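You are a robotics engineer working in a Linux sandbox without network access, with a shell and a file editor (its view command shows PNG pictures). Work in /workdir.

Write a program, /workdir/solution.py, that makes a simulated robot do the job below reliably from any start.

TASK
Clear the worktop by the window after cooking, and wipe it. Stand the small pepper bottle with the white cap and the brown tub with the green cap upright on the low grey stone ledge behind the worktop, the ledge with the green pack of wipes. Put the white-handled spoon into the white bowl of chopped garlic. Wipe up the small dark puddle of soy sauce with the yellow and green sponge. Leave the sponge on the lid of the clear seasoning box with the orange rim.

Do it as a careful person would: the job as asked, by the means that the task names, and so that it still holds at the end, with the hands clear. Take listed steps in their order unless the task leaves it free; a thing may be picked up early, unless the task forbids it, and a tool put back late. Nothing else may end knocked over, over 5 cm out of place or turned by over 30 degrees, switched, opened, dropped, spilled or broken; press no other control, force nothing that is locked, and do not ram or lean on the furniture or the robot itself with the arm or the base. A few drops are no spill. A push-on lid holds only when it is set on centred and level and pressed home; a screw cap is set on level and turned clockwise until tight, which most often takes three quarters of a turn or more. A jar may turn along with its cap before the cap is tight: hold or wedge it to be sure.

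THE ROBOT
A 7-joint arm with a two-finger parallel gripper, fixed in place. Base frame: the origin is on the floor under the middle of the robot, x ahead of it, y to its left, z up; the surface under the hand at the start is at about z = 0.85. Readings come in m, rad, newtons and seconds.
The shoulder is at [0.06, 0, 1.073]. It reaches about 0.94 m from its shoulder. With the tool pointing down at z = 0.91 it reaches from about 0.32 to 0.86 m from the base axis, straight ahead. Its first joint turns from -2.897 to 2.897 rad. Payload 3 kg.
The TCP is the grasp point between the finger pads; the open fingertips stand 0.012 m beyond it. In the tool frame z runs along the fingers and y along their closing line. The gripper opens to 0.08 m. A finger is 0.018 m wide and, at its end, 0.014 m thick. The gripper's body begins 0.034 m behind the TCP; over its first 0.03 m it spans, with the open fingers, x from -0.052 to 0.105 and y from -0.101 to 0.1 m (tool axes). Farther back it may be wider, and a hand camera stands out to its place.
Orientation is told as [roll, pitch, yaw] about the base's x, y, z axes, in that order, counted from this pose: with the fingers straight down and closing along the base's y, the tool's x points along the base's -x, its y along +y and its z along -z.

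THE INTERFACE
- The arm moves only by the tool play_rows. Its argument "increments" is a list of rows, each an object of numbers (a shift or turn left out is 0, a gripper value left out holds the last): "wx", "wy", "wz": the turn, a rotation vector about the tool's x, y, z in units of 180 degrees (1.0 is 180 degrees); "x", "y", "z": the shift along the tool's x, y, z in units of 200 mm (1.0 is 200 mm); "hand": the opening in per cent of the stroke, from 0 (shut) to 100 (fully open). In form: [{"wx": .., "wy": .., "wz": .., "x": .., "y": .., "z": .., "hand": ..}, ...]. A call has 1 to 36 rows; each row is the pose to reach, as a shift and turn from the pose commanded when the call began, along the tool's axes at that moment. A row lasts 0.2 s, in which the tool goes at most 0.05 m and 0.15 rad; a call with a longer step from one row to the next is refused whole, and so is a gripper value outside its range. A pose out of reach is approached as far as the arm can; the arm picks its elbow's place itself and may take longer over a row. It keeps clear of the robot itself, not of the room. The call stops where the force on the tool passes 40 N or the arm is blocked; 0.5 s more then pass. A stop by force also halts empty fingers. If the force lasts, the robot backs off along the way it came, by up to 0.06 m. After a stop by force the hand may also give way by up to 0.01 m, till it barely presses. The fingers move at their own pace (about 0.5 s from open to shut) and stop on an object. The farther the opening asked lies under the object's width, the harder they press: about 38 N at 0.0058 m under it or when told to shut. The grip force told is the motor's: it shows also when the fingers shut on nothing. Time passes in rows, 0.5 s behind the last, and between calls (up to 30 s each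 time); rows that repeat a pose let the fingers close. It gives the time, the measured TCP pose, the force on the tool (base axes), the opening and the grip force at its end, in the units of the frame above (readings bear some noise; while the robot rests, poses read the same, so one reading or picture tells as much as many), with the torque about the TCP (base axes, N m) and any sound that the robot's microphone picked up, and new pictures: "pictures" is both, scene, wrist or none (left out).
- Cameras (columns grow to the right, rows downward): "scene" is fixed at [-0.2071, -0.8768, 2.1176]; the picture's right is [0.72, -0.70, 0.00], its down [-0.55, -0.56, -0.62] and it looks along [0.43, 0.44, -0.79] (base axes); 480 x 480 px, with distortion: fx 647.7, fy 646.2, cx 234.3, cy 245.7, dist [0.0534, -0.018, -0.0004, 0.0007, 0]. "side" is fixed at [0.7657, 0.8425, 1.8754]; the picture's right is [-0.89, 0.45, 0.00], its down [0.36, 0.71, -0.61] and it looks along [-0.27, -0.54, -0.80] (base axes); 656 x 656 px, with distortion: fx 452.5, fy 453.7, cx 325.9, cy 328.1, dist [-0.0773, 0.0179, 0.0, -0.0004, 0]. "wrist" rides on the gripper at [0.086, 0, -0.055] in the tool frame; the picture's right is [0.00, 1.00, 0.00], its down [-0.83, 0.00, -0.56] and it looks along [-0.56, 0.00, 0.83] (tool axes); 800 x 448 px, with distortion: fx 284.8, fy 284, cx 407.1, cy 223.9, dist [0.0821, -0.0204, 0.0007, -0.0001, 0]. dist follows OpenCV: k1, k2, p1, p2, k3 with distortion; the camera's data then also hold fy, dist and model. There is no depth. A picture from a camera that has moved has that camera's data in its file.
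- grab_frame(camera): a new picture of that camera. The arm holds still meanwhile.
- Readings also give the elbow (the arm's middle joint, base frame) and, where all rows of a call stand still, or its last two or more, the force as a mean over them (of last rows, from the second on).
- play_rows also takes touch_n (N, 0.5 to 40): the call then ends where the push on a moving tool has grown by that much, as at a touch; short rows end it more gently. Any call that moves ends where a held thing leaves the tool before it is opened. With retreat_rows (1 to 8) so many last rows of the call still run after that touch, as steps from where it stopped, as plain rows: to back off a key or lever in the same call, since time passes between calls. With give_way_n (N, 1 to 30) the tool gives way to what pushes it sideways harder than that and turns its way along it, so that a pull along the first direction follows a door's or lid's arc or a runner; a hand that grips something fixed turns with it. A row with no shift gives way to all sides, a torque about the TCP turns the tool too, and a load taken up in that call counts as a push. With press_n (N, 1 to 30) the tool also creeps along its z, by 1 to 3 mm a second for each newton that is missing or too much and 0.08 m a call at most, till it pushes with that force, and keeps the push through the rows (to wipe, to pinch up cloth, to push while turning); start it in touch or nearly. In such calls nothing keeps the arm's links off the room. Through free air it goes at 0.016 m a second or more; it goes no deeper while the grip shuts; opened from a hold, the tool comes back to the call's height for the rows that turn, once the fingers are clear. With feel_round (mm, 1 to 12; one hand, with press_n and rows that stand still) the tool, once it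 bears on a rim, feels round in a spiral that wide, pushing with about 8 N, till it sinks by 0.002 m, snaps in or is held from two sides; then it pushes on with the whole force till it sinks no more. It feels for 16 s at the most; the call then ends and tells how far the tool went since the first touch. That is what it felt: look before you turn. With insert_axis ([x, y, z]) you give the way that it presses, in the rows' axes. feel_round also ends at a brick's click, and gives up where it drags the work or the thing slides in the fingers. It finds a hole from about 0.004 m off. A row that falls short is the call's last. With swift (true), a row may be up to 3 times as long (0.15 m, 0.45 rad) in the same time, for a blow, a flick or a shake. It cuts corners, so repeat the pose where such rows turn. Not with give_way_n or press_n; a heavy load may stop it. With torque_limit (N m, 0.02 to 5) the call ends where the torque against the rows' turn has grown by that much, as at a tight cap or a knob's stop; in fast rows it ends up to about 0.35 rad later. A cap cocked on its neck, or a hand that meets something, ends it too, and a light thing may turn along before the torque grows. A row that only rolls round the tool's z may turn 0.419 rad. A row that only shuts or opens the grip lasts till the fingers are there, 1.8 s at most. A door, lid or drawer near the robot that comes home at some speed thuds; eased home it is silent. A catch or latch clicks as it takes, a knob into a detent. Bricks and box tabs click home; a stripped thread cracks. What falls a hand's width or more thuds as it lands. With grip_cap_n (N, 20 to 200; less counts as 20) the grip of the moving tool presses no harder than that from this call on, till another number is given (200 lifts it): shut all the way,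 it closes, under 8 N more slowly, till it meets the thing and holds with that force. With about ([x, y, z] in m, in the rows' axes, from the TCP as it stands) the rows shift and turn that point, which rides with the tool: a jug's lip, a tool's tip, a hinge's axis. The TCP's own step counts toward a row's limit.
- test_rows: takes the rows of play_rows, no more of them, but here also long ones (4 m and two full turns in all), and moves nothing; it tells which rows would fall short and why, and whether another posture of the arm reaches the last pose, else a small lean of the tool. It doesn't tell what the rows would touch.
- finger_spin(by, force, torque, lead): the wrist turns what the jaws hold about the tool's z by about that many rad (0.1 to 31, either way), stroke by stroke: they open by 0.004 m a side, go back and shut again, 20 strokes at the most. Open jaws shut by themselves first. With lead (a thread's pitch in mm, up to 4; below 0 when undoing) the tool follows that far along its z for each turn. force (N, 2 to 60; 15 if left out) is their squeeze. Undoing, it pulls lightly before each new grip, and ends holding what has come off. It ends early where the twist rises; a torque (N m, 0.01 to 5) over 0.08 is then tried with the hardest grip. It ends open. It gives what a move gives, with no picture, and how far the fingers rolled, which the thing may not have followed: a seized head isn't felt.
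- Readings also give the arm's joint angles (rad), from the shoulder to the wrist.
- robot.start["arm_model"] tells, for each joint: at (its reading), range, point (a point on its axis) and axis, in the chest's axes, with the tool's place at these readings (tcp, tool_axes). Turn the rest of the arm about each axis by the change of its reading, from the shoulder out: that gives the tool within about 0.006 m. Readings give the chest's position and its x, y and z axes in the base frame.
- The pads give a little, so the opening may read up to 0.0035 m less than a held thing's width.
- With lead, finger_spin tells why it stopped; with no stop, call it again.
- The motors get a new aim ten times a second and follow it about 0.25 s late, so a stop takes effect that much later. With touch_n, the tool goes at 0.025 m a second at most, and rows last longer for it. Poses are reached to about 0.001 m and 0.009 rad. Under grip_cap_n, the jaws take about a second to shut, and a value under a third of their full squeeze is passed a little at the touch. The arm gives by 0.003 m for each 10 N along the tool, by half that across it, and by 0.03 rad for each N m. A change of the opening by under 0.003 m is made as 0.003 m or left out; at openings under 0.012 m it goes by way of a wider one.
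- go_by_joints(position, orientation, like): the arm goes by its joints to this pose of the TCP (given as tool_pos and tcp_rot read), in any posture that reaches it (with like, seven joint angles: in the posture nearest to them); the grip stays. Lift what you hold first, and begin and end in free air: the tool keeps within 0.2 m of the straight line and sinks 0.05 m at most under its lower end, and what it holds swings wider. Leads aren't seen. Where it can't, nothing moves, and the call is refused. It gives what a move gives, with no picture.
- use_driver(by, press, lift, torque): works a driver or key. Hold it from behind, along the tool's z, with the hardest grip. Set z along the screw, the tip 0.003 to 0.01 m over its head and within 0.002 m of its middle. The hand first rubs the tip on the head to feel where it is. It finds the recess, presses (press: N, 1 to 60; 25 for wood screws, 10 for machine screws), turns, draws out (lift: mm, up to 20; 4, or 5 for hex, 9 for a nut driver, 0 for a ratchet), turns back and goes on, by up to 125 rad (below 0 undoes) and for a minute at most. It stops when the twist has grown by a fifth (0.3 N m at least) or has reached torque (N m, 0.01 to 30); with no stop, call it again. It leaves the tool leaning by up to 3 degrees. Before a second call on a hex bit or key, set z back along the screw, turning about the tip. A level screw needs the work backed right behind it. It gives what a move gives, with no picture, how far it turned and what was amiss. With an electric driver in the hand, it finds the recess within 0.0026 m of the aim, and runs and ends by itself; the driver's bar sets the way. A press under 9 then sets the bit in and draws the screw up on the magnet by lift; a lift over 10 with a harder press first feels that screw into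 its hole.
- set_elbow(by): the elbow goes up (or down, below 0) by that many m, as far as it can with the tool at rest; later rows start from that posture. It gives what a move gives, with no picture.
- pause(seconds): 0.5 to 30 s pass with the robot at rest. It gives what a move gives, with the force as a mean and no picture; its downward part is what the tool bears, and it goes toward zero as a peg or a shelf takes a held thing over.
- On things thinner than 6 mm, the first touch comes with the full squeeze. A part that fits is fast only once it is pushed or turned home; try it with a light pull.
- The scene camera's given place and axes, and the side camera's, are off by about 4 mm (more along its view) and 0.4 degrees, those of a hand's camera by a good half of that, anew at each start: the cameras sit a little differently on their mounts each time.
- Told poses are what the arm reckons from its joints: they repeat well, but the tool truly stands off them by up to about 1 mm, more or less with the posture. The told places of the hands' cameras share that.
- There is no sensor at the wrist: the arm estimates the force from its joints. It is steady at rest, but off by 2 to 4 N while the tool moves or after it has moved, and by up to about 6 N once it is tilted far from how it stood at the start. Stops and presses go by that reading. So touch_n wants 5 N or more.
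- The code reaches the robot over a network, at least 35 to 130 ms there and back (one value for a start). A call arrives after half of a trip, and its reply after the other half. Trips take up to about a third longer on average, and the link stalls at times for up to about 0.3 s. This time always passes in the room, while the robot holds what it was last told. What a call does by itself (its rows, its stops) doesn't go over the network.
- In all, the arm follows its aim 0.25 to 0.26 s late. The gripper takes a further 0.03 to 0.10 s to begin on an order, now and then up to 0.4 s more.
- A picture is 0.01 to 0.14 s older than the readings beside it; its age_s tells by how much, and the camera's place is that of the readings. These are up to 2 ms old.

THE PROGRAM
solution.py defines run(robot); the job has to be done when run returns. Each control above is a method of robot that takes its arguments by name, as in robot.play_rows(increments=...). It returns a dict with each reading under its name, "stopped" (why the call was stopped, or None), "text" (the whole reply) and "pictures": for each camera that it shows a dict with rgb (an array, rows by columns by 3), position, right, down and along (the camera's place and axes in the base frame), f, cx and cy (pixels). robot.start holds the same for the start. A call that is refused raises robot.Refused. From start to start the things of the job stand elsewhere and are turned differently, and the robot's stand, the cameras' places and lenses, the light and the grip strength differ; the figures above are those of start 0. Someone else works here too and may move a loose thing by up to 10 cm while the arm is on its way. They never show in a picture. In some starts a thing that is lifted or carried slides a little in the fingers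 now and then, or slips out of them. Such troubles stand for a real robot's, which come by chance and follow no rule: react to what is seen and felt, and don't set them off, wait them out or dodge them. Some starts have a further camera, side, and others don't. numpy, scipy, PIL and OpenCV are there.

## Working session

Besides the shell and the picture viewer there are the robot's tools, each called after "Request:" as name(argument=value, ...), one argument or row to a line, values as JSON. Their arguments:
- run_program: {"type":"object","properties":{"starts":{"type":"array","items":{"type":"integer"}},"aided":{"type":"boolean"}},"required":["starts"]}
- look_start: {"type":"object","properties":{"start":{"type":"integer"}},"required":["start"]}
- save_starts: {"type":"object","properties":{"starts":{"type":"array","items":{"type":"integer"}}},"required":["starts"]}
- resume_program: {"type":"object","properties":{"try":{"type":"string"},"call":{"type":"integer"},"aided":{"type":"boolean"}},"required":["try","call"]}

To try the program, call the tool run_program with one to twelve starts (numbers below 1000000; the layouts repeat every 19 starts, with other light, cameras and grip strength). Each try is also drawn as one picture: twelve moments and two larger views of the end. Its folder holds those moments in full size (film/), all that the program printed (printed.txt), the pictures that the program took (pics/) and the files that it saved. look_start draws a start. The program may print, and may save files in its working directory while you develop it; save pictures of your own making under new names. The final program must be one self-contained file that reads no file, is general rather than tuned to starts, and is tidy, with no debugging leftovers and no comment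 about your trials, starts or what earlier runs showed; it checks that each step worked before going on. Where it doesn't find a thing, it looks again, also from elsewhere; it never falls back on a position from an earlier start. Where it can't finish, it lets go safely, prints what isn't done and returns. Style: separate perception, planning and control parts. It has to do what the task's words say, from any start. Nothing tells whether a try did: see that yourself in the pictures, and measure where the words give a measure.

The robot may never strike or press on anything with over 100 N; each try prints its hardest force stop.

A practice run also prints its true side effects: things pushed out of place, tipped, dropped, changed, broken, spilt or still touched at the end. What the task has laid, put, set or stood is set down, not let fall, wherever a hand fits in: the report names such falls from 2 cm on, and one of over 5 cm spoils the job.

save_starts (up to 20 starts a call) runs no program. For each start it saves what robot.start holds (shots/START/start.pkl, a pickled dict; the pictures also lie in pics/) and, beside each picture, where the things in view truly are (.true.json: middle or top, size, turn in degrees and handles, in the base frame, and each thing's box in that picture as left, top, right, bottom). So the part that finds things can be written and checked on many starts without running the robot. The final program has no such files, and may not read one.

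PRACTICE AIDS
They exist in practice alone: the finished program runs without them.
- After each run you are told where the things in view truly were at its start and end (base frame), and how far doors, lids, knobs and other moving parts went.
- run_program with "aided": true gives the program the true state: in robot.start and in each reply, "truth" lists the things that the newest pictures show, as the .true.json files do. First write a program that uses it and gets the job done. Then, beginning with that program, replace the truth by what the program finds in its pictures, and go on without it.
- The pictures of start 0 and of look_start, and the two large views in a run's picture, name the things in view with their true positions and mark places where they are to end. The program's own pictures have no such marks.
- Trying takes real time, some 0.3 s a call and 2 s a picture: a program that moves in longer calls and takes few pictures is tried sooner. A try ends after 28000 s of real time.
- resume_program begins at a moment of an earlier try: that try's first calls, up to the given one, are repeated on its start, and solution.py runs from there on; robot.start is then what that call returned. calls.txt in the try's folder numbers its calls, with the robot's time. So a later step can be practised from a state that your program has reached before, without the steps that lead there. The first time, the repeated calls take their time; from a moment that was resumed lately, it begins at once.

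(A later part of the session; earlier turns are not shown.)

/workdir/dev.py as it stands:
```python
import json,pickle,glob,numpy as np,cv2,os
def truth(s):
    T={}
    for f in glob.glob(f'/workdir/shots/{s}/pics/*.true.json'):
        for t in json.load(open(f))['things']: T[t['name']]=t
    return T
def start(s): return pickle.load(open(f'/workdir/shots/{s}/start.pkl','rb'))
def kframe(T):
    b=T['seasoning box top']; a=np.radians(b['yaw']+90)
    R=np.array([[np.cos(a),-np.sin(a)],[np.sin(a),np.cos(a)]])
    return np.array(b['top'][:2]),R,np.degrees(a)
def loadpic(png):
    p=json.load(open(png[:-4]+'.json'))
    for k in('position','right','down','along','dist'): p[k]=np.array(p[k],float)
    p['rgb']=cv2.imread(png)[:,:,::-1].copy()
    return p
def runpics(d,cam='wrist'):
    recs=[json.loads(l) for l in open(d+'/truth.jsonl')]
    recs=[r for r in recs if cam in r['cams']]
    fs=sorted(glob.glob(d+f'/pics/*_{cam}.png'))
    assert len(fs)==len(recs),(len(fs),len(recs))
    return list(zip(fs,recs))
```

```bash
cd /workdir && cat parts/p6_control.py && cat trace.py summ.py
```

```text
# =========================================================================================== control

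class Arm:
    """Moves, grips and looks, and raises a Setback where the arm is stopped or loses what it holds."""

    def __init__(self, robot):
        self.robot = robot
        self.reading = robot.start
        self.load = None
        self.lost = None  # a load that has slipped out
        self.opening = FULL_OPENING

    @property
    def pose(self):
        _, pitch, yaw = self.reading["tcp_rot"]
        return Pose(np.array(self.reading["tool_pos"], float), yaw, pitch)

    @property
    def z(self):
        return self.reading["tool_pos"][2]

    def holds(self, shape):
        least, most = GRIPS[shape].widths
        return least < self.reading["grip_width"] < most and self.reading["grip_force"] > 2.5

    def _play(self, poses, **options):
        """Goes through the poses; tells whether it was stopped on the way."""
        for first in range(0, len(poses), 36):
            here, axes = self.pose.position, tool_axes(*self.reading["tcp_rot"][::-1])
            rows = [dict(zip(("x", "y", "z", "wx", "wy", "wz"),
                             np.r_[(pose.position - here) @ axes / 0.2,
                                   Rotation.from_matrix(axes.T @ pose.axes).as_rotvec() / np.pi].tolist()))
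                    for pose in poses[first:first + 36]]
            try:
                self.reading = self.robot.play_rows(increments=rows, **options)
            except self.robot.Refused as refusal:
                raise Setback(f"a move was refused: {refusal}") from refusal
            if self.load and not self.holds(self.load.shape):
                self.lost, self.load = self.load, None
                raise Setback(f"the {self.lost.shape.name} slipped out of the fingers")
            if self.reading["stopped"]:
                return True
            if np.linalg.norm(self.pose.position - poses[:first + 36][-1].position) > 0.03:
                raise Setback("the arm fell short")
        return False

    def move(self, *goals, step=None, **options):
        step = step or (0.025 if self.load else 0.04)
        poses = [self.pose]
        for goal in goals:
            poses += route(poses[-1], goal, step)
        if self._play(poses[1:], **options):
            raise Setback(f"the arm was stopped: {self.reading['stopped']}")

    def lower(self, goal, force, step=0.004):
        """Goes down to the goal gently; tells whether it touched something first."""
        touched_at = None
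        for _ in range(5):
            if not self._play(route(self.pose, goal, step), touch_n=force):
                return False
            if self.z < goal.position[2] + 0.016 or (touched_at is not None and touched_at - self.z < 0.003):
                break
            touched_at = self.z
        return True

    def unwind(self):
        """Brings the arm back into its upright plane, out of which it drifts on its way."""
        joints, pose = self.reading["joint angles"], self.pose
        if abs(joints[2]) > 0.25:
            upright = [pose.swing, 0.0, 0.0, joints[3], 0.0, joints[5], -WRIST_MIDDLE - float(pose.twist)]
            with suppress(self.robot.Refused):
                self.reading = self.robot.go_by_joints(position=self.reading["tool_pos"],
                                                       orientation=self.reading["tcp_rot"], like=upright)

    def grip(self, opening):
        for _ in range(2):
            self.reading = self.robot.play_rows(increments=[{"hand": 100 * opening / FULL_OPENING}] * 2)
            if not self.reading["stopped"]:
                break

    def look(self):
        """A view from the hand's camera, without the fingers and what they hold."""
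        view, pose = View(self.robot.grab_frame(camera="wrist")["pictures"]["wrist"]), self.pose
        finger = np.array([(x, self.reading["grip_width"] / 2 + y, z) for x in (-0.01, 0.01)
                           for y, z in ((-0.002, 0.013), (0.016, 0.013), (-0.002, -0.014), (0.004, -0.034), (0.034, -0.034))])
        for part in [finger, finger * [1, -1, 1]] + ([self.load.points] if self.load else []):
            view.hide(pose.position + part @ pose.axes.T)
        return view


class Job:
    """The steps of the task. Each looks first, and does nothing if it finds its work done."""

    def __init__(self, robot):
        self.arm = Arm(robot)
        self.scene = Scene()
        self.sweeps = 0

    # ---- getting about

    def travel(self, goal):
        """Goes up, over and down to the goal."""
        arm, here = self.arm, self.arm.pose
        if arm.load:
            z = plan_carrying_height(self.scene, arm.load, here, goal)
            arm.move(here.at(z), goal.at(z), goal)
        elif np.linalg.norm((goal.position - here.position)[:2]) < 0.02 and abs(wrap(goal.yaw - here.yaw)) < 0.15:
            arm.move(goal)
        else:
            z = max(CRUISE, goal.position[2], here.position[2])
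            arm.move(here.at(z), goal.at(z))
            arm.unwind()
            if goal.position[2] < z - 0.005:
                arm.move(goal)

    def views_from(self, poses):
        views = []
        for pose in poses:
            self.travel(pose)
            views.append(self.arm.look())
        return views

    # ---- finding things

    def sweep(self):
        """Looks over the whole worktop and notes whatever is not known yet."""
        scene, poses = self.scene, plan_sweep(self.sweeps)
        if abs(bearing(self.arm.pose.position) - bearing(poses[-1].position)) < 1.3:
            poses.reverse()
        self.sweeps += 1
        views = self.views_from(poses)
        for shape in (BOX, BOWL, PEPPER, TUB, SPONGE, SPOON):
            if shape not in scene.things:
                near_box = shape is SPOON and BOX in scene.things and self.sweeps == 1
                sighting = find(views, shape, *((scene.things[BOX].xy, 0.2) if near_box else EVERYWHERE))
                if sighting:
                    scene.note(shape, sighting)
        if not scene.ledge:
            wipes = find(views, WIPES, *EVERYWHERE)
            scene.ledge = wipes and find_ledge(views, wipes)
        scene.puddle = scene.puddle or find_puddle(views, *EVERYWHERE)
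        scene.add_clutter(measure_clutter(views))

    def search(self, name, is_found):
        """Sweeps the worktop again, from other places, until the thing is found."""
        for sweeps_left in (2, 1, 0):
            if is_found():
                return
            if sweeps_left:
                self.sweep()
        raise Missing(f"the {name} was not found")

    def scan_for(self, shape):
        """Looks closely for a thing round where it was last seen; tells whether it is there."""
        scene = self.scene
        scene.things.pop(shape, None)
        for wide in (False, True) if shape in scene.last_seen else ():
            views = self.views_from(plan_scan(scene.last_seen[shape], wide))
            sighting = find(views, shape, scene.last_seen[shape], 0.25 if wide else 0.17)
            if sighting:
                scene.note(shape, sighting)
                scene.add_clutter(measure_clutter(views))
                return True
        scene.last_seen.pop(shape, None)
        return False

    def locate(self, shape):
        self.search(shape.name, lambda: self.scan_for(shape))

    def confirm(self, shape, reach=0.03):
        """Tells whether the thing shows from here where it is thought to be, and notes its place."""
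        expected = self.scene.things[shape]
        sighting = find_again([self.arm.look()], shape, expected, reach)
        if sighting:
            self.scene.note(shape, sighting)
        return sighting is not None

    def confirm_with_load(self, shape):
        for pose in plan_glances(self.scene, shape, self.arm.pose)[:3]:
            self.travel(pose)
            if self.confirm(shape, reach=0.13):
                return
        raise Setback(f"the {shape.name} is not where it was")

    # ---- taking and leaving things

    def come_over(self, shape):
        """Brings the hand over a thing, and follows it if it has been moved meanwhile."""
        scene = self.scene
        for _ in range(4):
            before = scene.things[shape]
            self.travel(plan_grasp(scene, shape).at(before.point[2] + 0.085))
            view = self.arm.look()
            seen = find_again([view], shape, before)
            if seen and np.linalg.norm(seen.xy - before.xy) < 0.015:
                scene.note(shape, replace(seen, point=view.in_line(seen.point, before.point[2]), pitch=before.pitch))
                return
            self.locate(shape)
        raise Setback(f"the {shape.name} does not show where it was found")

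    def take(self, shape):
        arm, scene, grip = self.arm, self.scene, GRIPS[shape]
        arm.opening = grip.opening
        self.come_over(shape)
        grasp = plan_grasp(scene, shape, arm.pose.yaw)
        arm.grip(grip.opening)
        self.travel(grasp.at(scene.things[shape].point[2] + 0.04))
        arm.lower(grasp, force=8, step=0.01)
        if np.linalg.norm(arm.pose.position - grasp.position) > 0.005:
            raise Setback(f"the fingers did not get round the {shape.name}")
        arm.grip(grip.closing)
        if not arm.holds(shape):
            raise Setback(f"the fingers missed the {shape.name}")
        taken = scene.things.pop(shape)
        arm.load = Load(shape, replace(taken, point=at_height(taken.xy, grasp.position[2] + grip.depth)), grasp)

    def release(self, pose):
        """Opens the fingers, notes the thing as lying under this pose, and lifts the hand off it."""
        load, self.arm.load = self.arm.load, None
        self.scene.note(load.shape, load.sighting(pose))
        self.arm.grip(GRIPS[load.shape].opening)
        self.arm.move(self.arm.pose.raised(0.03), step=0.01)
        self.arm.move(pose.raised(0.115))

    def set_down(self, pose):
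        """Lowers the load till it stands, which may be early if it has slid in the fingers."""
        name = self.arm.load.shape.name
        self.travel(pose.raised(0.045))
        if not self.arm.lower(pose.raised(-0.012), force=6) or self.arm.z > pose.position[2] + 0.038:
            raise Setback(f"the {name} did not come to rest at the right height")
        self.release(pose)

    def let_go(self):
        """Puts back whatever the hand still holds, or else sets it down on the spot, and lifts the hand clear."""
        arm = self.arm
        with suppress(Setback):
            if arm.load:
                grasp = arm.load.grasp
                self.travel(grasp.raised(0.04))
                arm.lower(grasp.raised(-0.005), force=6)
                self.release(grasp)
        with suppress(Setback):
            if arm.load:
                arm.lower(arm.pose.at(WORKTOP), force=6)
                self.release(arm.pose)
        if arm.lost:
            self.scene.last_seen[arm.lost.shape] = arm.lost.sighting(arm.pose).xy
        arm.grip(arm.opening)
        arm.lost = None
        with suppress(Setback):
            arm.move(arm.pose.at(max(arm.z, CRUISE)), step=0.02)

    # ---- the steps

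    def survey(self):
        here = self.arm.pose
        self.arm.move(replace(here, position=at_height(0.36 * heading(bearing(here.position)), 1.26)))
        self.arm.grip(FULL_OPENING)
        self.sweep()

    def stand_on_ledge(self, shape):
        scene = self.scene
        self.search("ledge", lambda: scene.ledge)
        self.locate(shape)
        if scene.is_on_ledge(shape):
            return
        spot = plan_ledge_spot(scene, shape, plan_later_work(scene, shape))
        self.take(shape)
        self.set_down(spot)
        if not (self.confirm(shape) and scene.is_on_ledge(shape)):
            raise Setback(f"the {shape.name} does not show upright on the ledge")

    def put_spoon_in_bowl(self):
        arm, scene = self.arm, self.scene
        self.locate(BOWL)
        self.locate(SPOON)
        if scene.spoon_is_in_bowl():
            return
        self.take(SPOON)
        self.confirm_with_load(BOWL)
        pose = plan_spoon_in_bowl(scene, arm.load)
        self.travel(pose.raised(0.05))
        arm.lower(pose, force=6)
        if arm.z > pose.position[2] + 0.02:
            raise Setback("the spoon did not go down into the bowl")
        self.release(arm.pose)
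        if not (self.confirm(SPOON) and scene.spoon_is_in_bowl()):
            raise Setback("the spoon does not show in the bowl")

    def wipe_puddle(self):
        arm, scene = self.arm, self.scene
        self.search("puddle", lambda: scene.puddle)
        scene.add_clutter(measure_clutter(self.views_from(plan_scan(scene.puddle.xy, wide=False))))
        self.locate(SPONGE)
        self.take(SPONGE)
        for _ in range(4):
            start, *corners = plan_wipe(scene, arm.load)
            self.travel(start.raised(0.035))
            if not arm.lower(start.raised(-0.012), force=5) or arm.z > start.position[2] + 0.02:
                raise Setback("the sponge did not come down on the worktop")
            arm.move(*[corner.at(arm.z) for corner in corners], step=0.01, press_n=6)
            self.travel(Pose(at_height(scene.puddle.xy + 0.035 * heading(start.yaw), WORKTOP + 0.18), start.yaw))
            stain = stain_left([arm.look()], scene.puddle)
            if stain is not None and stain < CLEAN:
                return
        raise Setback("a stain still shows")

    def leave_sponge_on_lid(self):
        if not self.arm.load:
            self.locate(BOX)
            self.locate(SPONGE)
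            if self.scene.sponge_is_on_lid():
                return
            self.take(SPONGE)
        self.confirm_with_load(BOX)
        self.set_down(plan_sponge_on_lid(self.scene, self.arm.pose.yaw))
        if not (self.confirm(SPONGE) and self.scene.sponge_is_on_lid()):
            raise Setback("the sponge does not show on the lid")

    def attempt(self, step):
        """Tries a step a few times; returns None once it has worked, or else the last reason why not."""
        reason = None
        for _ in range(5):
            try:
                return step()
            except Setback as setback:
                reason = setback
                self.let_go()
                if isinstance(reason, Missing):
                    break
        return reason

    def is_still_there(self, shape):
        with suppress(Setback):
            self.travel(plan_scan(self.scene.last_seen[shape], wide=False)[1])
            return self.confirm(shape, reach=0.015)
        return False


def run(robot):
    job = Job(robot)
    steps = [("stand the pepper bottle on the ledge", PEPPER, lambda: job.stand_on_ledge(PEPPER)),
             ("stand the tub on the ledge", TUB, lambda: job.stand_on_ledge(TUB)),
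             ("put the spoon into the bowl", SPOON, job.put_spoon_in_bowl),
             ("wipe up the puddle", None, job.wipe_puddle),
             ("leave the sponge on the lid", SPONGE, job.leave_sponge_on_lid)]
    job.attempt(job.survey)
    reasons = {task: job.attempt(step) for task, _, step in steps}
    for task, shape, step in steps:
        if shape and not reasons[task] and not job.is_still_there(shape):
            reasons[task] = job.attempt(step)
    job.let_go()
    undone = [f"Not done: {task} ({reason})." for task, reason in reasons.items() if reason]
    print("\n".join(undone) or "All done.")


# ---- dev trace
import time as _time, traceback as _tb, json as _json
_LOG = open('log.txt', 'w'); _T0 = _time.time(); _ARM = [None]
def _f(x):
    if isinstance(x, Shape): return x.name
    if isinstance(x, Pose): return 'P(%.3f %.3f %.3f y%.0f p%.0f tw%.1f)' % (*x.position, np.degrees(x.yaw), np.degrees(x.pitch), x.twist)
    if isinstance(x, Sighting): return 'S(%.3f %.3f %.3f y%.0f p%.0f s%.2f)' % (*x.point, np.degrees(x.yaw), np.degrees(x.pitch), x.score)
    if isinstance(x, Puddle): return 'Puddle%s n%d' % (np.round(x.xy, 3), len(x.cells))
    if isinstance(x, (float, np.floating)): return '%.3f' % x
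    if isinstance(x, (list, tuple)): return '[' + ' '.join(_f(y) for y in x[:4]) + ']'
    if isinstance(x, (View, Scene, Job, Arm, Load)): return ''
    if isinstance(x, np.ndarray): return str(np.round(x, 3)) if x.size < 5 else 'arr%s' % (x.shape,)
    if callable(x): return getattr(x,'__name__','fn')
    return str(x)
def _log(*a):
    r = _ARM[0].reading if _ARM[0] else {'t': 0}
    _LOG.write('%5.0f t%6.1f ' % (_time.time() - _T0, r['t']) + ' '.join(map(str, a)) + '\n'); _LOG.flush()
def _wrap(owner, name, state=False):
    fn = owner[name] if isinstance(owner, dict) else getattr(owner, name)
    def w(*a, **k):
        if a and isinstance(a[0], Job): _ARM[0] = a[0].arm
        try: r = fn(*a, **k)
        except Setback as e:
            _log('  !!', name, e); raise
        except Exception:
            _log(_tb.format_exc()); raise
        d = _ARM[0].reading if _ARM[0] else None
        _log(name, ' '.join(_f(x) for x in a if not isinstance(x, list)), '->', _f(r), *([_f(_ARM[0].pose), 'w%.4f g%.1f' % (d['grip_width'], d['grip_force']), 'F', np.round(d['contact_force'], 1), 'elb%.2f' % d['elbow'][2]] if state else []))
        return r
    if isinstance(owner, dict): owner[name] = w
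    else: setattr(owner, name, w)
for _n in 'find find_again find_ledge find_puddle stain_left plan_grasp plan_ledge_spot plan_spoon_in_bowl plan_wipe plan_sponge_on_lid plan_carrying_height'.split(): _wrap(globals(), _n)
for _n in 'lower grip'.split(): _wrap(Arm, _n, True)
for _n in 'sweep attempt let_go'.split(): _wrap(Job, _n, True)
_bp = best_pose
def best_pose(poses, points, blocks, bonus=lambda pose: 0.0):
    p = _bp(poses, points, blocks, bonus); _log('   clearance %.3f' % clearance(points, p, blocks)); return p
_play = Arm._play
def _p(self, poses, **o):
    w0 = self.reading['grip_width']
    try: return _play(self, poses, **o)
    finally:
        d = self.reading
        if d['stopped'] and 'as much as was asked' not in d['stopped']: _log('  STOP', d['stopped'][:150], _f(self.pose))
        if abs(d['grip_width'] - w0) > 0.002: _log('  WIDTH %.4f > %.4f g%.1f' % (w0, d['grip_width'], d['grip_force']), _f(self.pose))
        if not d['stopped'] and 'press_n' not in o and np.linalg.norm(self.pose.position - poses[-1].position) > 0.005: _log('  SHORT', _f(poses[-1]), _f(self.pose))
        _log('      q', np.round(d['joint angles'], 2), _f(self.pose), 'elb%.2f' % d['elbow'][2])
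        for l in d['text'].split('\n'):
            if 'out of reach' in l: _log('  SHORT', l)
        if d['elbow'][2] < 1.12: _log('  LOWELBOW', d['elbow'])
        for l in d['text'].split('\n'):
            if 'sound' in l or 'heard' in l: _log('  SOUND', l)
Arm._play = _p
_look = Arm.look
def _l(self):
    v = _look(self); d = self.reading
    with open('truth.jsonl', 'a') as f: f.write(_json.dumps(dict(t=d['t'], cams={'wrist': 0}, w=d['grip_width'], pos=list(d['tool_pos']), rot=list(d['tcp_rot']), load=self.load.points.tolist() if self.load else None, truth=d.get('truth'))) + '\n')
    return v
Arm.look = _l

_unw = Arm.unwind
def _u(self):
    q0 = np.array(self.reading['joint angles']); t0 = self.reading['t']; p0 = self.pose.position
    _unw(self); d = self.reading
    if abs(q0[2]) > 0.25: _log('   unwind', np.round(q0, 2), np.round(d['joint angles'], 2), '%.1fs' % (d['t'] - t0), '%.4f' % np.linalg.norm(self.pose.position - p0), d['stopped'] or '', 'SHORT' if abs(d['joint angles'][2]) > 0.2 else '')
Arm.unwind = _u
import sys,glob,re
for d in sorted(glob.glob(sys.argv[1]+'*'),key=lambda d:int(d.split('start')[-1])):
    L=open(d+'/log.txt').read().split('\n'); print('==',d,L[-2][:14], open(d+'/printed.txt').read().strip()[:200])
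    sc=[];cl=[];st=[];lo=[]
    for l in L:
        if re.search(r'!!|STOP|WIDTH|SHORT|LOWELBOW|SOUND|Traceback',l) or (re.search(r' find\w* ',l) and l.endswith('None')): print('  ',l[6:200])
        m=re.search(r' find(_again)? (\w\w\w\w?).*s(\d\.\d\d)\)$',l)
        if m and float(m[3])<0.46: sc.append(m[2]+('+' if m[1] else '')+m[3])
        m=re.search(r'clearance (\S+)',l)
        if m and float(m[1])<0.01: cl.append(m[1])
        m=re.search(r'stain_left.*-> (\S+)',l)
        if m: st.append(m[1])
        m=re.search(r'lower  P\(\S+ \S+ (\S+).*-> (\w)\w+ P\(\S+ \S+ (\S+).* w(\S+)',l)
        if m and float(m[4])<0.07 and abs(float(m[4])-0.036)>0.0008: lo.append('%s%+.0f/w%.0f'%(m[2],1000*(float(m[3])-float(m[1])),1000*float(m[4])))
    print('   low',*sc,'| clear',*cl,'| stain',*st,'| lower',*lo)
```

```bash
cd /workdir && ls runs | tail -20; grep -n "  q \|unwind\|STOP\|!!\|attempt" runs/013*start55/log.txt | cut -c1-220 | tail -90
```

```text
010_start6
011_start42
011_start43
011_start44
011_start45
011_start46
011_start47
011_start48
011_start49
011_start50
011_start51
011_start52
011_start53
012_start50
013_start48
013_start50
013_start54
013_start55
013_start56
013_start57
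110:  453 t 159.9       q [ 0.96  0.02  0.06  2.4  -0.    0.72  0.42] P(0.318 0.420 0.946 y35 p0 tw-1.2) elb1.39
114:  464 t 164.2       q [ 0.88 -0.23 -0.18  2.33 -0.05  1.03  0.22] P(0.421 0.303 1.068 y30 p-0 tw-1.0) elb1.40
119:  476 t 168.6       q [ 1.07 -0.07 -0.46  2.41  0.42  0.72 -1.53] P(0.451 0.313 0.986 y105 p-18 tw0.4) elb1.39
120:  483 t 171.7       q [ 1.07  0.04 -0.44  2.44  0.56  0.62 -1.67] P(0.451 0.313 0.937 y105 p-19 tw0.4) elb1.39
123:  489 t 174.3       q [ 1.06 -0.03 -0.44  2.43  0.48  0.67 -1.59] P(0.451 0.313 0.966 y105 p-19 tw0.4) elb1.39
124:  491 t 175.4       q [ 1.12 -0.18 -0.51  2.34  0.28  0.87 -1.4 ] P(0.452 0.314 1.051 y105 p-18 tw0.4) elb1.40
126:  492 t 175.4 attempt  put_spoon_in_bowl -> None P(0.452 0.314 1.051 y105 p-18 tw0.4) w0.0363 g0.0 F [-1.2 -0.8  0.2] elb1.40
127:  497 t 179.8       q [ 0.57 -0.33 -0.32  2.16 -0.11  1.3   0.21] P(0.512 0.091 1.165 y4 p0 tw-0.9) elb1.40
128:  499 t 181.2    unwind [ 0.57 -0.33 -0.32  2.16 -0.11  1.3   0.21] [ 0.2  -0.31  0.    2.17  0.    1.29  0.12] 1.4s 0.0004  
129:  502 t 182.4       q [ 0.16 -0.18 -0.06  2.03 -0.01  1.29  0.02] P(0.561 0.045 1.165 y4 p0 tw-0.8) elb1.40
130:  505 t 183.7       q [ 0.11 -0.32 -0.11  2.17 -0.04  1.29 -0.06] P(0.520 -0.009 1.165 y5 p-0 tw-0.7) elb1.40
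131:  510 t 186.4       q [ 0.14  0.01 -0.07  1.82  0.    1.33  0.09] P(0.622 0.043 1.166 y-1 p1 tw-0.9) elb1.39
132:  512 t 187.7       q [ 0.09  0.14 -0.11  1.65  0.02  1.35 -0.01] P(0.666 -0.008 1.166 y-1 p-0 tw-0.8) elb1.38
133:  514 t 188.9       q [ 0.04  0.   -0.15  1.83  0.01  1.31 -0.1 ] P(0.620 -0.058 1.165 y-0 p-0 tw-0.7) elb1.39
137:  522 t 193.3       q [ 0.09  0.09 -0.1   1.71  0.    1.34 -0.24] P(0.651 -0.008 1.165 y13 p0 tw-0.5) elb1.38
138:  524 t 194.9       q [ 0.07  0.25 -0.09  2.02  0.04  0.87 -0.27] P(0.652 -0.008 0.968 y13 p0 tw-0.5) elb1.36
143:  529 t 197.4       q [ 0.07  0.31 -0.09  2.07  0.04  0.77 -0.29] P(0.648 -0.008 0.922 y14 p0 tw-0.5) elb1.35
144:  533 t 199.9       q [ 0.06  0.4  -0.08  2.08  0.05  0.66 -0.3 ] P(0.647 -0.008 0.873 y14 p0 tw-0.5) elb1.33
149:  549 t 205.8       q [-0.14  0.2   0.13  2.28 -0.04  0.67 -1.84] P(0.592 -0.005 0.907 y106 p0 tw1.1) elb1.37
150:  558 t 208.6       q [-0.14  0.28  0.13  2.28 -0.06  0.59 -1.83] P(0.593 -0.005 0.873 y107 p0 tw1.1) elb1.36
152:  641 t 236.1       q [-0.17  0.28  0.16  2.29 -0.08  0.58 -1.82] P(0.591 -0.003 0.869 y107 p-0 tw1.1) elb1.35
154:  649 t 238.4   STOP stopped in row 10: the held thing left the tool; the commanded pose is now the measured one P(0.554 0.045 1.029 y107 p0 tw1.0)
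155:  649 t 238.4       q [-0.13 -0.11  0.22  2.31  0.03  0.94 -1.79] P(0.554 0.045 1.029 y107 p0 tw1.0) elb1.40
157:  662 t 243.0       q [-0.14  0.33  0.13  2.07 -0.06  0.75 -0.23] P(0.648 -0.008 0.913 y15 p0 tw-0.5) elb1.35
158:  670 t 246.0       q [-0.13  0.41  0.12  2.08 -0.09  0.65 -0.2 ] P(0.648 -0.008 0.871 y14 p-0 tw-0.5) elb1.33
161:  678 t 249.4       q [-0.14  0.35  0.13  2.08 -0.06  0.72 -0.22] P(0.648 -0.008 0.898 y14 p0 tw-0.5) elb1.34
162:  680 t 250.6       q [-0.15  0.21  0.14  2.03 -0.03  0.91 -0.24] P(0.647 -0.007 0.988 y14 p-0 tw-0.5) elb1.36
164:  682 t 253.9       q [-0.14  0.08  0.13  1.73 -0.01  1.33 -0.26] P(0.647 -0.008 1.165 y14 p-0 tw-0.5) elb1.38
166:  683 t 255.8       q [-0.05 -0.33  0.22  2.17  0.07  1.29  0.06] P(0.511 0.091 1.165 y5 p-0 tw-0.9) elb1.40
167:  685 t 257.0       q [-0.1  -0.19  0.17  2.03  0.03  1.29 -0.02] P(0.562 0.044 1.166 y5 p-0 tw-0.8) elb1.40
168:  687 t 258.2       q [-0.13 -0.32  0.1   2.17  0.04  1.29 -0.13] P(0.519 -0.008 1.165 y5 p-0 tw-0.7) elb1.40
169:  693 t 261.2       q [-0.1   0.01  0.18  1.81 -0.01  1.33  0.1 ] P(0.624 0.042 1.164 y-1 p1 tw-0.9) elb1.39
170:  695 t 262.5       q [-0.14  0.15  0.14  1.64 -0.01  1.35  0.01] P(0.668 -0.008 1.166 y-1 p-0 tw-0.8) elb1.37
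171:  697 t 263.7       q [-0.19  0.    0.09  1.82 -0.    1.31 -0.09] P(0.623 -0.058 1.165 y-1 p-1 tw-0.7) elb1.39
175:  705 t 268.4       q [-0.14  0.09  0.14  1.71 -0.02  1.35 -0.26] P(0.651 -0.007 1.165 y14 p0 tw-0.5) elb1.38
176:  706 t 269.9       q [-0.13  0.25  0.13  2.03 -0.04  0.87 -0.24] P(0.651 -0.006 0.968 y14 p0 tw-0.5) elb1.36
181:  709 t 272.3       q [-0.13  0.31  0.12  2.06 -0.05  0.77 -0.23] P(0.649 -0.006 0.921 y14 p0 tw-0.5) elb1.35
182:  714 t 274.8       q [-0.15  0.4   0.14  2.08 -0.09  0.67 -0.21] P(0.649 -0.006 0.874 y15 p0 tw-0.5) elb1.33
187:  736 t 281.4       q [-0.38  0.21  0.37  2.28 -0.13  0.67 -1.78] P(0.592 -0.004 0.908 y107 p0 tw1.1) elb1.37
188:  745 t 284.2       q [-0.36  0.29  0.34  2.28 -0.18  0.59 -1.74] P(0.592 -0.005 0.873 y106 p0 tw1.1) elb1.35
190:  911 t 311.6       q [-0.35  0.3   0.34  2.29 -0.18  0.59 -1.75] P(0.590 -0.002 0.868 y107 p-0 tw1.1) elb1.35
192:  933 t 314.6       q [-0.29 -0.18  0.44  2.37  0.09  0.93 -1.77] P(0.531 0.075 1.028 y106 p0 tw0.9) elb1.40
194:  937 t 314.6 attempt  wipe_puddle -> None P(0.531 0.075 1.028 y106 p0 tw0.9) w0.0385 g7.4 F [ 0.   0.1 -0.8] elb1.40
196:  970 t 318.9       q [-0.16 -0.49  0.97  2.31  0.44  1.16 -0.49] P(0.341 0.367 1.081 y60 p0 tw-0.6) elb1.37
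201: 1010 t 323.7       q [-0.19 -0.44  1.26  2.4   0.52  0.96 -0.32] P(0.271 0.421 1.000 y60 p0 tw-0.8) elb1.37
202: 1043 t 327.2       q [-0.33 -0.35  1.44  2.45  0.48  0.8  -0.29] P(0.270 0.421 0.953 y60 p-0 tw-0.8) elb1.37
205: 1062 t 329.8       q [-0.21 -0.4   1.3   2.42  0.5   0.89 -0.3 ] P(0.269 0.421 0.982 y60 p-0 tw-0.8) elb1.37
206: 1066 t 330.9       q [-0.08 -0.52  1.08  2.3   0.5   1.15 -0.33] P(0.270 0.420 1.070 y60 p-0 tw-0.8) elb1.37
208: 1072 t 330.9 attempt  leave_sponge_on_lid -> None P(0.270 0.420 1.070 y60 p-0 tw-0.8) w0.0799 g0.0 F [-0.8  0.2  0.8] elb1.37
209: 1082 t 334.9       q [-1.89 -0.88  2.17  0.74  0.7   1.75 -0.15] P(0.540 0.554 1.164 y46 p0 tw-0.8) elb1.24
210: 1096 t 340.1    unwind [-1.89 -0.88  2.17  0.74  0.7   1.75 -0.15] [-0.23  0.39  0.99  1.45  0.15  1.54  0.19] 5.2s 0.1615 the arm was blocked (hand on something outside); the commanded pose is now the measured one 
212: 1099 t 340.1   STOP the arm was blocked (hand on something outside); the commanded pose is now the measured one P(0.528 0.397 1.201 y32 p9 tw-0.9)
213: 1099 t 340.1       q [-0.23  0.39  0.99  1.45  0.15  1.54  0.19] P(0.528 0.397 1.201 y32 p9 tw-0.9) elb1.35
214: 1099 t 340.1   STOP the arm was blocked (hand on something outside); the commanded pose is now the measured one P(0.528 0.397 1.201 y32 p9 tw-0.9)
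215: 1099 t 340.1       q [-0.23  0.39  0.99  1.45  0.15  1.54  0.19] P(0.528 0.397 1.201 y32 p9 tw-0.9) elb1.35
217: 1103 t 341.4       q [-0.23  0.39  0.99  1.45  0.15  1.54  0.19] P(0.528 0.398 1.201 y32 p9 tw-0.9) elb1.35
220: 1103 t 341.4       q [-0.23  0.39  0.99  1.45  0.15  1.54  0.19] P(0.528 0.398 1.201 y32 p9 tw-0.9) elb1.35
222: 1106 t 342.5       q [-0.23  0.39  0.99  1.45  0.15  1.54  0.19] P(0.528 0.398 1.201 y32 p9 tw-0.9) elb1.35
225: 1106 t 342.5       q [-0.23  0.39  0.99  1.45  0.15  1.54  0.19] P(0.528 0.398 1.201 y32 p9 tw-0.9) elb1.35
227: 1109 t 343.6       q [-0.23  0.39  0.99  1.45  0.15  1.54  0.19] P(0.528 0.398 1.201 y32 p9 tw-0.9) elb1.35
230: 1109 t 343.6       q [-0.23  0.39  0.99  1.45  0.15  1.54  0.19] P(0.528 0.398 1.201 y32 p9 tw-0.9) elb1.35
232: 1112 t 344.6       q [-0.23  0.39  0.99  1.45  0.15  1.54  0.19] P(0.528 0.398 1.201 y32 p9 tw-0.9) elb1.35
235: 1112 t 344.6       q [-0.23  0.39  0.99  1.45  0.15  1.54  0.19] P(0.528 0.398 1.201 y32 p9 tw-0.9) elb1.35
237: 1115 t 345.8       q [-0.23  0.39  0.99  1.45  0.15  1.54  0.19] P(0.528 0.398 1.201 y32 p9 tw-0.9) elb1.35
239: 1115 t 345.8 attempt  <lambda> -> a move was refused: row 1 steps farther than a row can; nothing moved P(0.528 0.398 1.201 y32 p9 tw-0.9) w0.0799 g0.0 F [-0.5  0.4  0.8] elb1.35
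241: 1115 t 345.8       q [-0.23  0.39  0.99  1.45  0.15  1.54  0.19] P(0.528 0.398 1.201 y32 p9 tw-0.9) elb1.35
243: 1116 t 345.8       q [-0.23  0.39  0.99  1.45  0.15  1.54  0.19] P(0.528 0.398 1.201 y32 p9 tw-0.9) elb1.35
245: 1118 t 346.9       q [-0.23  0.39  0.99  1.45  0.15  1.54  0.19] P(0.528 0.398 1.201 y32 p9 tw-0.9) elb1.35
248: 1118 t 346.9       q [-0.23  0.39  0.99  1.45  0.15  1.54  0.19] P(0.528 0.398 1.201 y32 p9 tw-0.9) elb1.35
250: 1121 t 348.0       q [-0.23  0.39  0.99  1.45  0.15  1.54  0.19] P(0.528 0.398 1.201 y32 p9 tw-0.9) elb1.35
253: 1122 t 348.0       q [-0.23  0.39  0.99  1.45  0.15  1.54  0.19] P(0.528 0.398 1.201 y32 p9 tw-0.9) elb1.35
255: 1125 t 349.1       q [-0.23  0.39  0.99  1.45  0.15  1.54  0.19] P(0.528 0.398 1.201 y32 p9 tw-0.9) elb1.35
258: 1125 t 349.1       q [-0.23  0.39  0.99  1.45  0.15  1.54  0.19] P(0.528 0.398 1.201 y32 p9 tw-0.9) elb1.35
260: 1128 t 350.2       q [-0.23  0.39  0.99  1.45  0.15  1.54  0.19] P(0.528 0.398 1.201 y32 p9 tw-0.9) elb1.35
263: 1128 t 350.2       q [-0.23  0.39  0.99  1.45  0.15  1.54  0.19] P(0.528 0.398 1.201 y32 p9 tw-0.9) elb1.35
265: 1131 t 351.5       q [-0.23  0.39  0.99  1.45  0.15  1.54  0.19] P(0.528 0.398 1.201 y32 p9 tw-0.9) elb1.35
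267: 1131 t 351.5 attempt  put_spoon_in_bowl -> a move was refused: row 1 steps farther than a row can; nothing moved P(0.528 0.398 1.201 y32 p9 tw-0.9) w0.0799 g0.0 F [-0.5  0.4  0.8] elb1.35
269: 1131 t 351.5       q [-0.23  0.39  0.99  1.45  0.15  1.54  0.19] P(0.528 0.398 1.201 y32 p9 tw-0.9) elb1.35
271: 1132 t 351.5       q [-0.23  0.39  0.99  1.45  0.15  1.54  0.19] P(0.528 0.398 1.201 y32 p9 tw-0.9) elb1.35
273: 1134 t 352.7       q [-0.23  0.39  0.99  1.45  0.15  1.54  0.19] P(0.528 0.398 1.201 y32 p9 tw-0.9) elb1.35
276: 1135 t 352.7       q [-0.23  0.39  0.99  1.45  0.15  1.54  0.19] P(0.528 0.398 1.201 y32 p9 tw-0.9) elb1.35
278: 1137 t 353.8       q [-0.23  0.39  0.99  1.45  0.15  1.54  0.19] P(0.528 0.398 1.201 y32 p9 tw-0.9) elb1.35
281: 1138 t 353.8       q [-0.23  0.39  0.99  1.45  0.15  1.54  0.19] P(0.528 0.398 1.201 y32 p9 tw-0.9) elb1.35
283: 1140 t 354.9       q [-0.23  0.39  0.99  1.45  0.15  1.54  0.19] P(0.528 0.398 1.201 y32 p9 tw-0.9) elb1.35
286: 1141 t 354.9       q [-0.23  0.39  0.99  1.45  0.15  1.54  0.19] P(0.528 0.398 1.201 y32 p9 tw-0.9) elb1.35
288: 1143 t 356.0       q [-0.23  0.39  0.99  1.45  0.15  1.54  0.19] P(0.528 0.398 1.201 y32 p9 tw-0.9) elb1.35
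291: 1144 t 356.0       q [-0.23  0.39  0.99  1.45  0.15  1.54  0.19] P(0.528 0.398 1.201 y32 p9 tw-0.9) elb1.35
293: 1146 t 357.1       q [-0.23  0.39  0.99  1.45  0.15  1.54  0.19] P(0.528 0.398 1.201 y32 p9 tw-0.9) elb1.35
295: 1146 t 357.1 attempt  leave_sponge_on_lid -> a move was refused: row 1 steps farther than a row can; nothing moved P(0.528 0.398 1.201 y32 p9 tw-0.9) w0.0799 g0.1 F [-0.5  0.7  0.8] elb1.35
297: 1149 t 358.1       q [-0.23  0.39  0.99  1.45  0.15  1.54  0.19] P(0.528 0.398 1.201 y32 p9 tw-0.9) elb1.35
```

```bash
cd /workdir && cat armlib.py; cat probe.py; cat dv.py | head -40
```

```text
import numpy as np
from scipy.spatial.transform import Rotation as Rot
TOOL_DOWN=np.diag([-1.,1.,-1.])
def frame(yaw,pitch=0.,roll=0.):
    return Rot.from_euler('xyz',[roll,pitch,yaw]).as_matrix()@TOOL_DOWN
class Arm:
    def __init__(s,robot):
        s.r=robot; s.last=robot.start; s.truth={}
        s.note(robot.start)
    def note(s,rep):
        s.last=rep
        for t in rep.get('truth',[]) or []: s.truth[t['name']]=t
        return rep
    @property
    def pos(s): return np.array(s.last['tool_pos'],float)
    @property
    def rot(s):
        r,p,y=s.last['tcp_rot']; return frame(y,p,r)
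    def rows(s,poses,hand=None):
        p0,R0=s.pos,s.rot; out=[]
        for p,R in poses:
            d=R0.T@(np.array(p)-p0)/0.2; w=Rot.from_matrix(R0.T@R).as_rotvec()/np.pi
            row=dict(x=float(d[0]),y=float(d[1]),z=float(d[2]),wx=float(w[0]),wy=float(w[1]),wz=float(w[2]))
            if hand is not None: row['hand']=float(hand)
            out.append(row)
        return out
    def path(s,targets,step=0.04,turn=0.13):
        p0,R0=s.pos,s.rot; out=[]
        for p,R in targets:
            p=np.array(p,float); R=R0 if R is None else R
            w=Rot.from_matrix(R0.T@R).as_rotvec()
            n=max(1,int(np.ceil(max(np.linalg.norm(p-p0)/step,np.linalg.norm(w)/turn))))
            for k in range(1,n+1): out.append((p0+(p-p0)*k/n,R0@Rot.from_rotvec(w*k/n).as_matrix()))
            p0,R0=p,R
        return out
    def go(s,*targets,step=0.04,turn=0.13,hand=None,pictures=None,**kw):
        poses=s.path(targets,step,turn)
        while poses:
            n=len(poses) if len(poses)<=36 else 20
            part,poses=poses[:n],poses[n:]
            if pictures and not poses: kw['pictures']=pictures
            rep=s.note(s.r.play_rows(increments=s.rows(part,hand),**kw))
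            if rep['stopped']: break
        return rep
    def grip(s,hand,n=3,**kw):
        return s.note(s.r.play_rows(increments=[dict(hand=float(hand))]*n,**kw))
    def look(s,cam='wrist'):
        return s.note(s.r.grab_frame(camera=cam))['pictures'][cam]
exec_marker = None
def run(robot):
    st = robot.start
    print('start', st['tool_pos'], st['tcp_rot'], np.round(st['joint angles'], 2), st['elbow'])
    print(st['text'][:900])
    arm = Arm(robot)
    goal = Pose(np.array([0.583, 0.489, 0.995]), np.radians(92))
    try: arm.move(goal, step=0.025)
    except Setback as e: print('setback', e)
    print(arm.reading['text'][:1200])
    for k in range(2):
        r = robot.set_elbow(by=0.1); arm.reading = r
        print('elbow', np.round(r['joint angles'], 2), r['elbow'], r['text'][:200])
    try: arm.move(goal, step=0.025)
    except Setback as e: print('setback', e)
    print(arm.reading['text'][:1200])
import glob,json,sys,time,os,numpy as np,cv2
from dev import *; from mont import mont
for f in sorted(glob.glob('/workdir/parts/p[0-4]*.py')): exec(compile(open(f).read(),f,'exec'))
R6=[f'runs/006_start{s}' for s in (1,2,3,4,6,7,8,9,10,11)]
R7=[f'runs/007_start{s}' for s in (12,13,14,15,16,17,18,19,21,22,26,29)]
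def snum(d): return int(d.split('start')[-1])
def finger_hulls(pos,R,w):
    out=[]
    for s in (-1,1):
        pts=[(x,s*(w/2+y),z) for x in (-0.011,0.012) for y,z in ((-0.002,0.014),(0.017,0.014),(-0.002,-0.014),(0.0,-0.034),(0.036,-0.034))]
        out.append(pos+np.array(pts)@R.T)
    return out
def mkview(f,rec):
    v=View(loadpic(f)); r,p,y=rec['rot']
    for h in finger_hulls(np.array(rec['pos']),tool_axes(y,p,r),rec['w']): v.hide(h)
    v.rec=rec; v.file=f
    return v
def views(d,idx):
    rp=runpics(d); return [mkview(*rp[i]) for i in idx]
def sweep(d): return views(d,range(1,12) if '007' in d else range(1,8))
def tr(rec): return {t['name']:t for t in rec['truth']}
def show(colour,w=None,gain=110):
    L,a,b=cv2.split(colour.astype(np.float32)); g=L-(a+b)/3
    im=np.clip(np.exp(cv2.merge([g+b,g,g+a]))*gain-12,0,255)
    if w is not None: im=im*np.where(w>0,1,0.3)[...,None]
    return im.astype(np.uint8)
```

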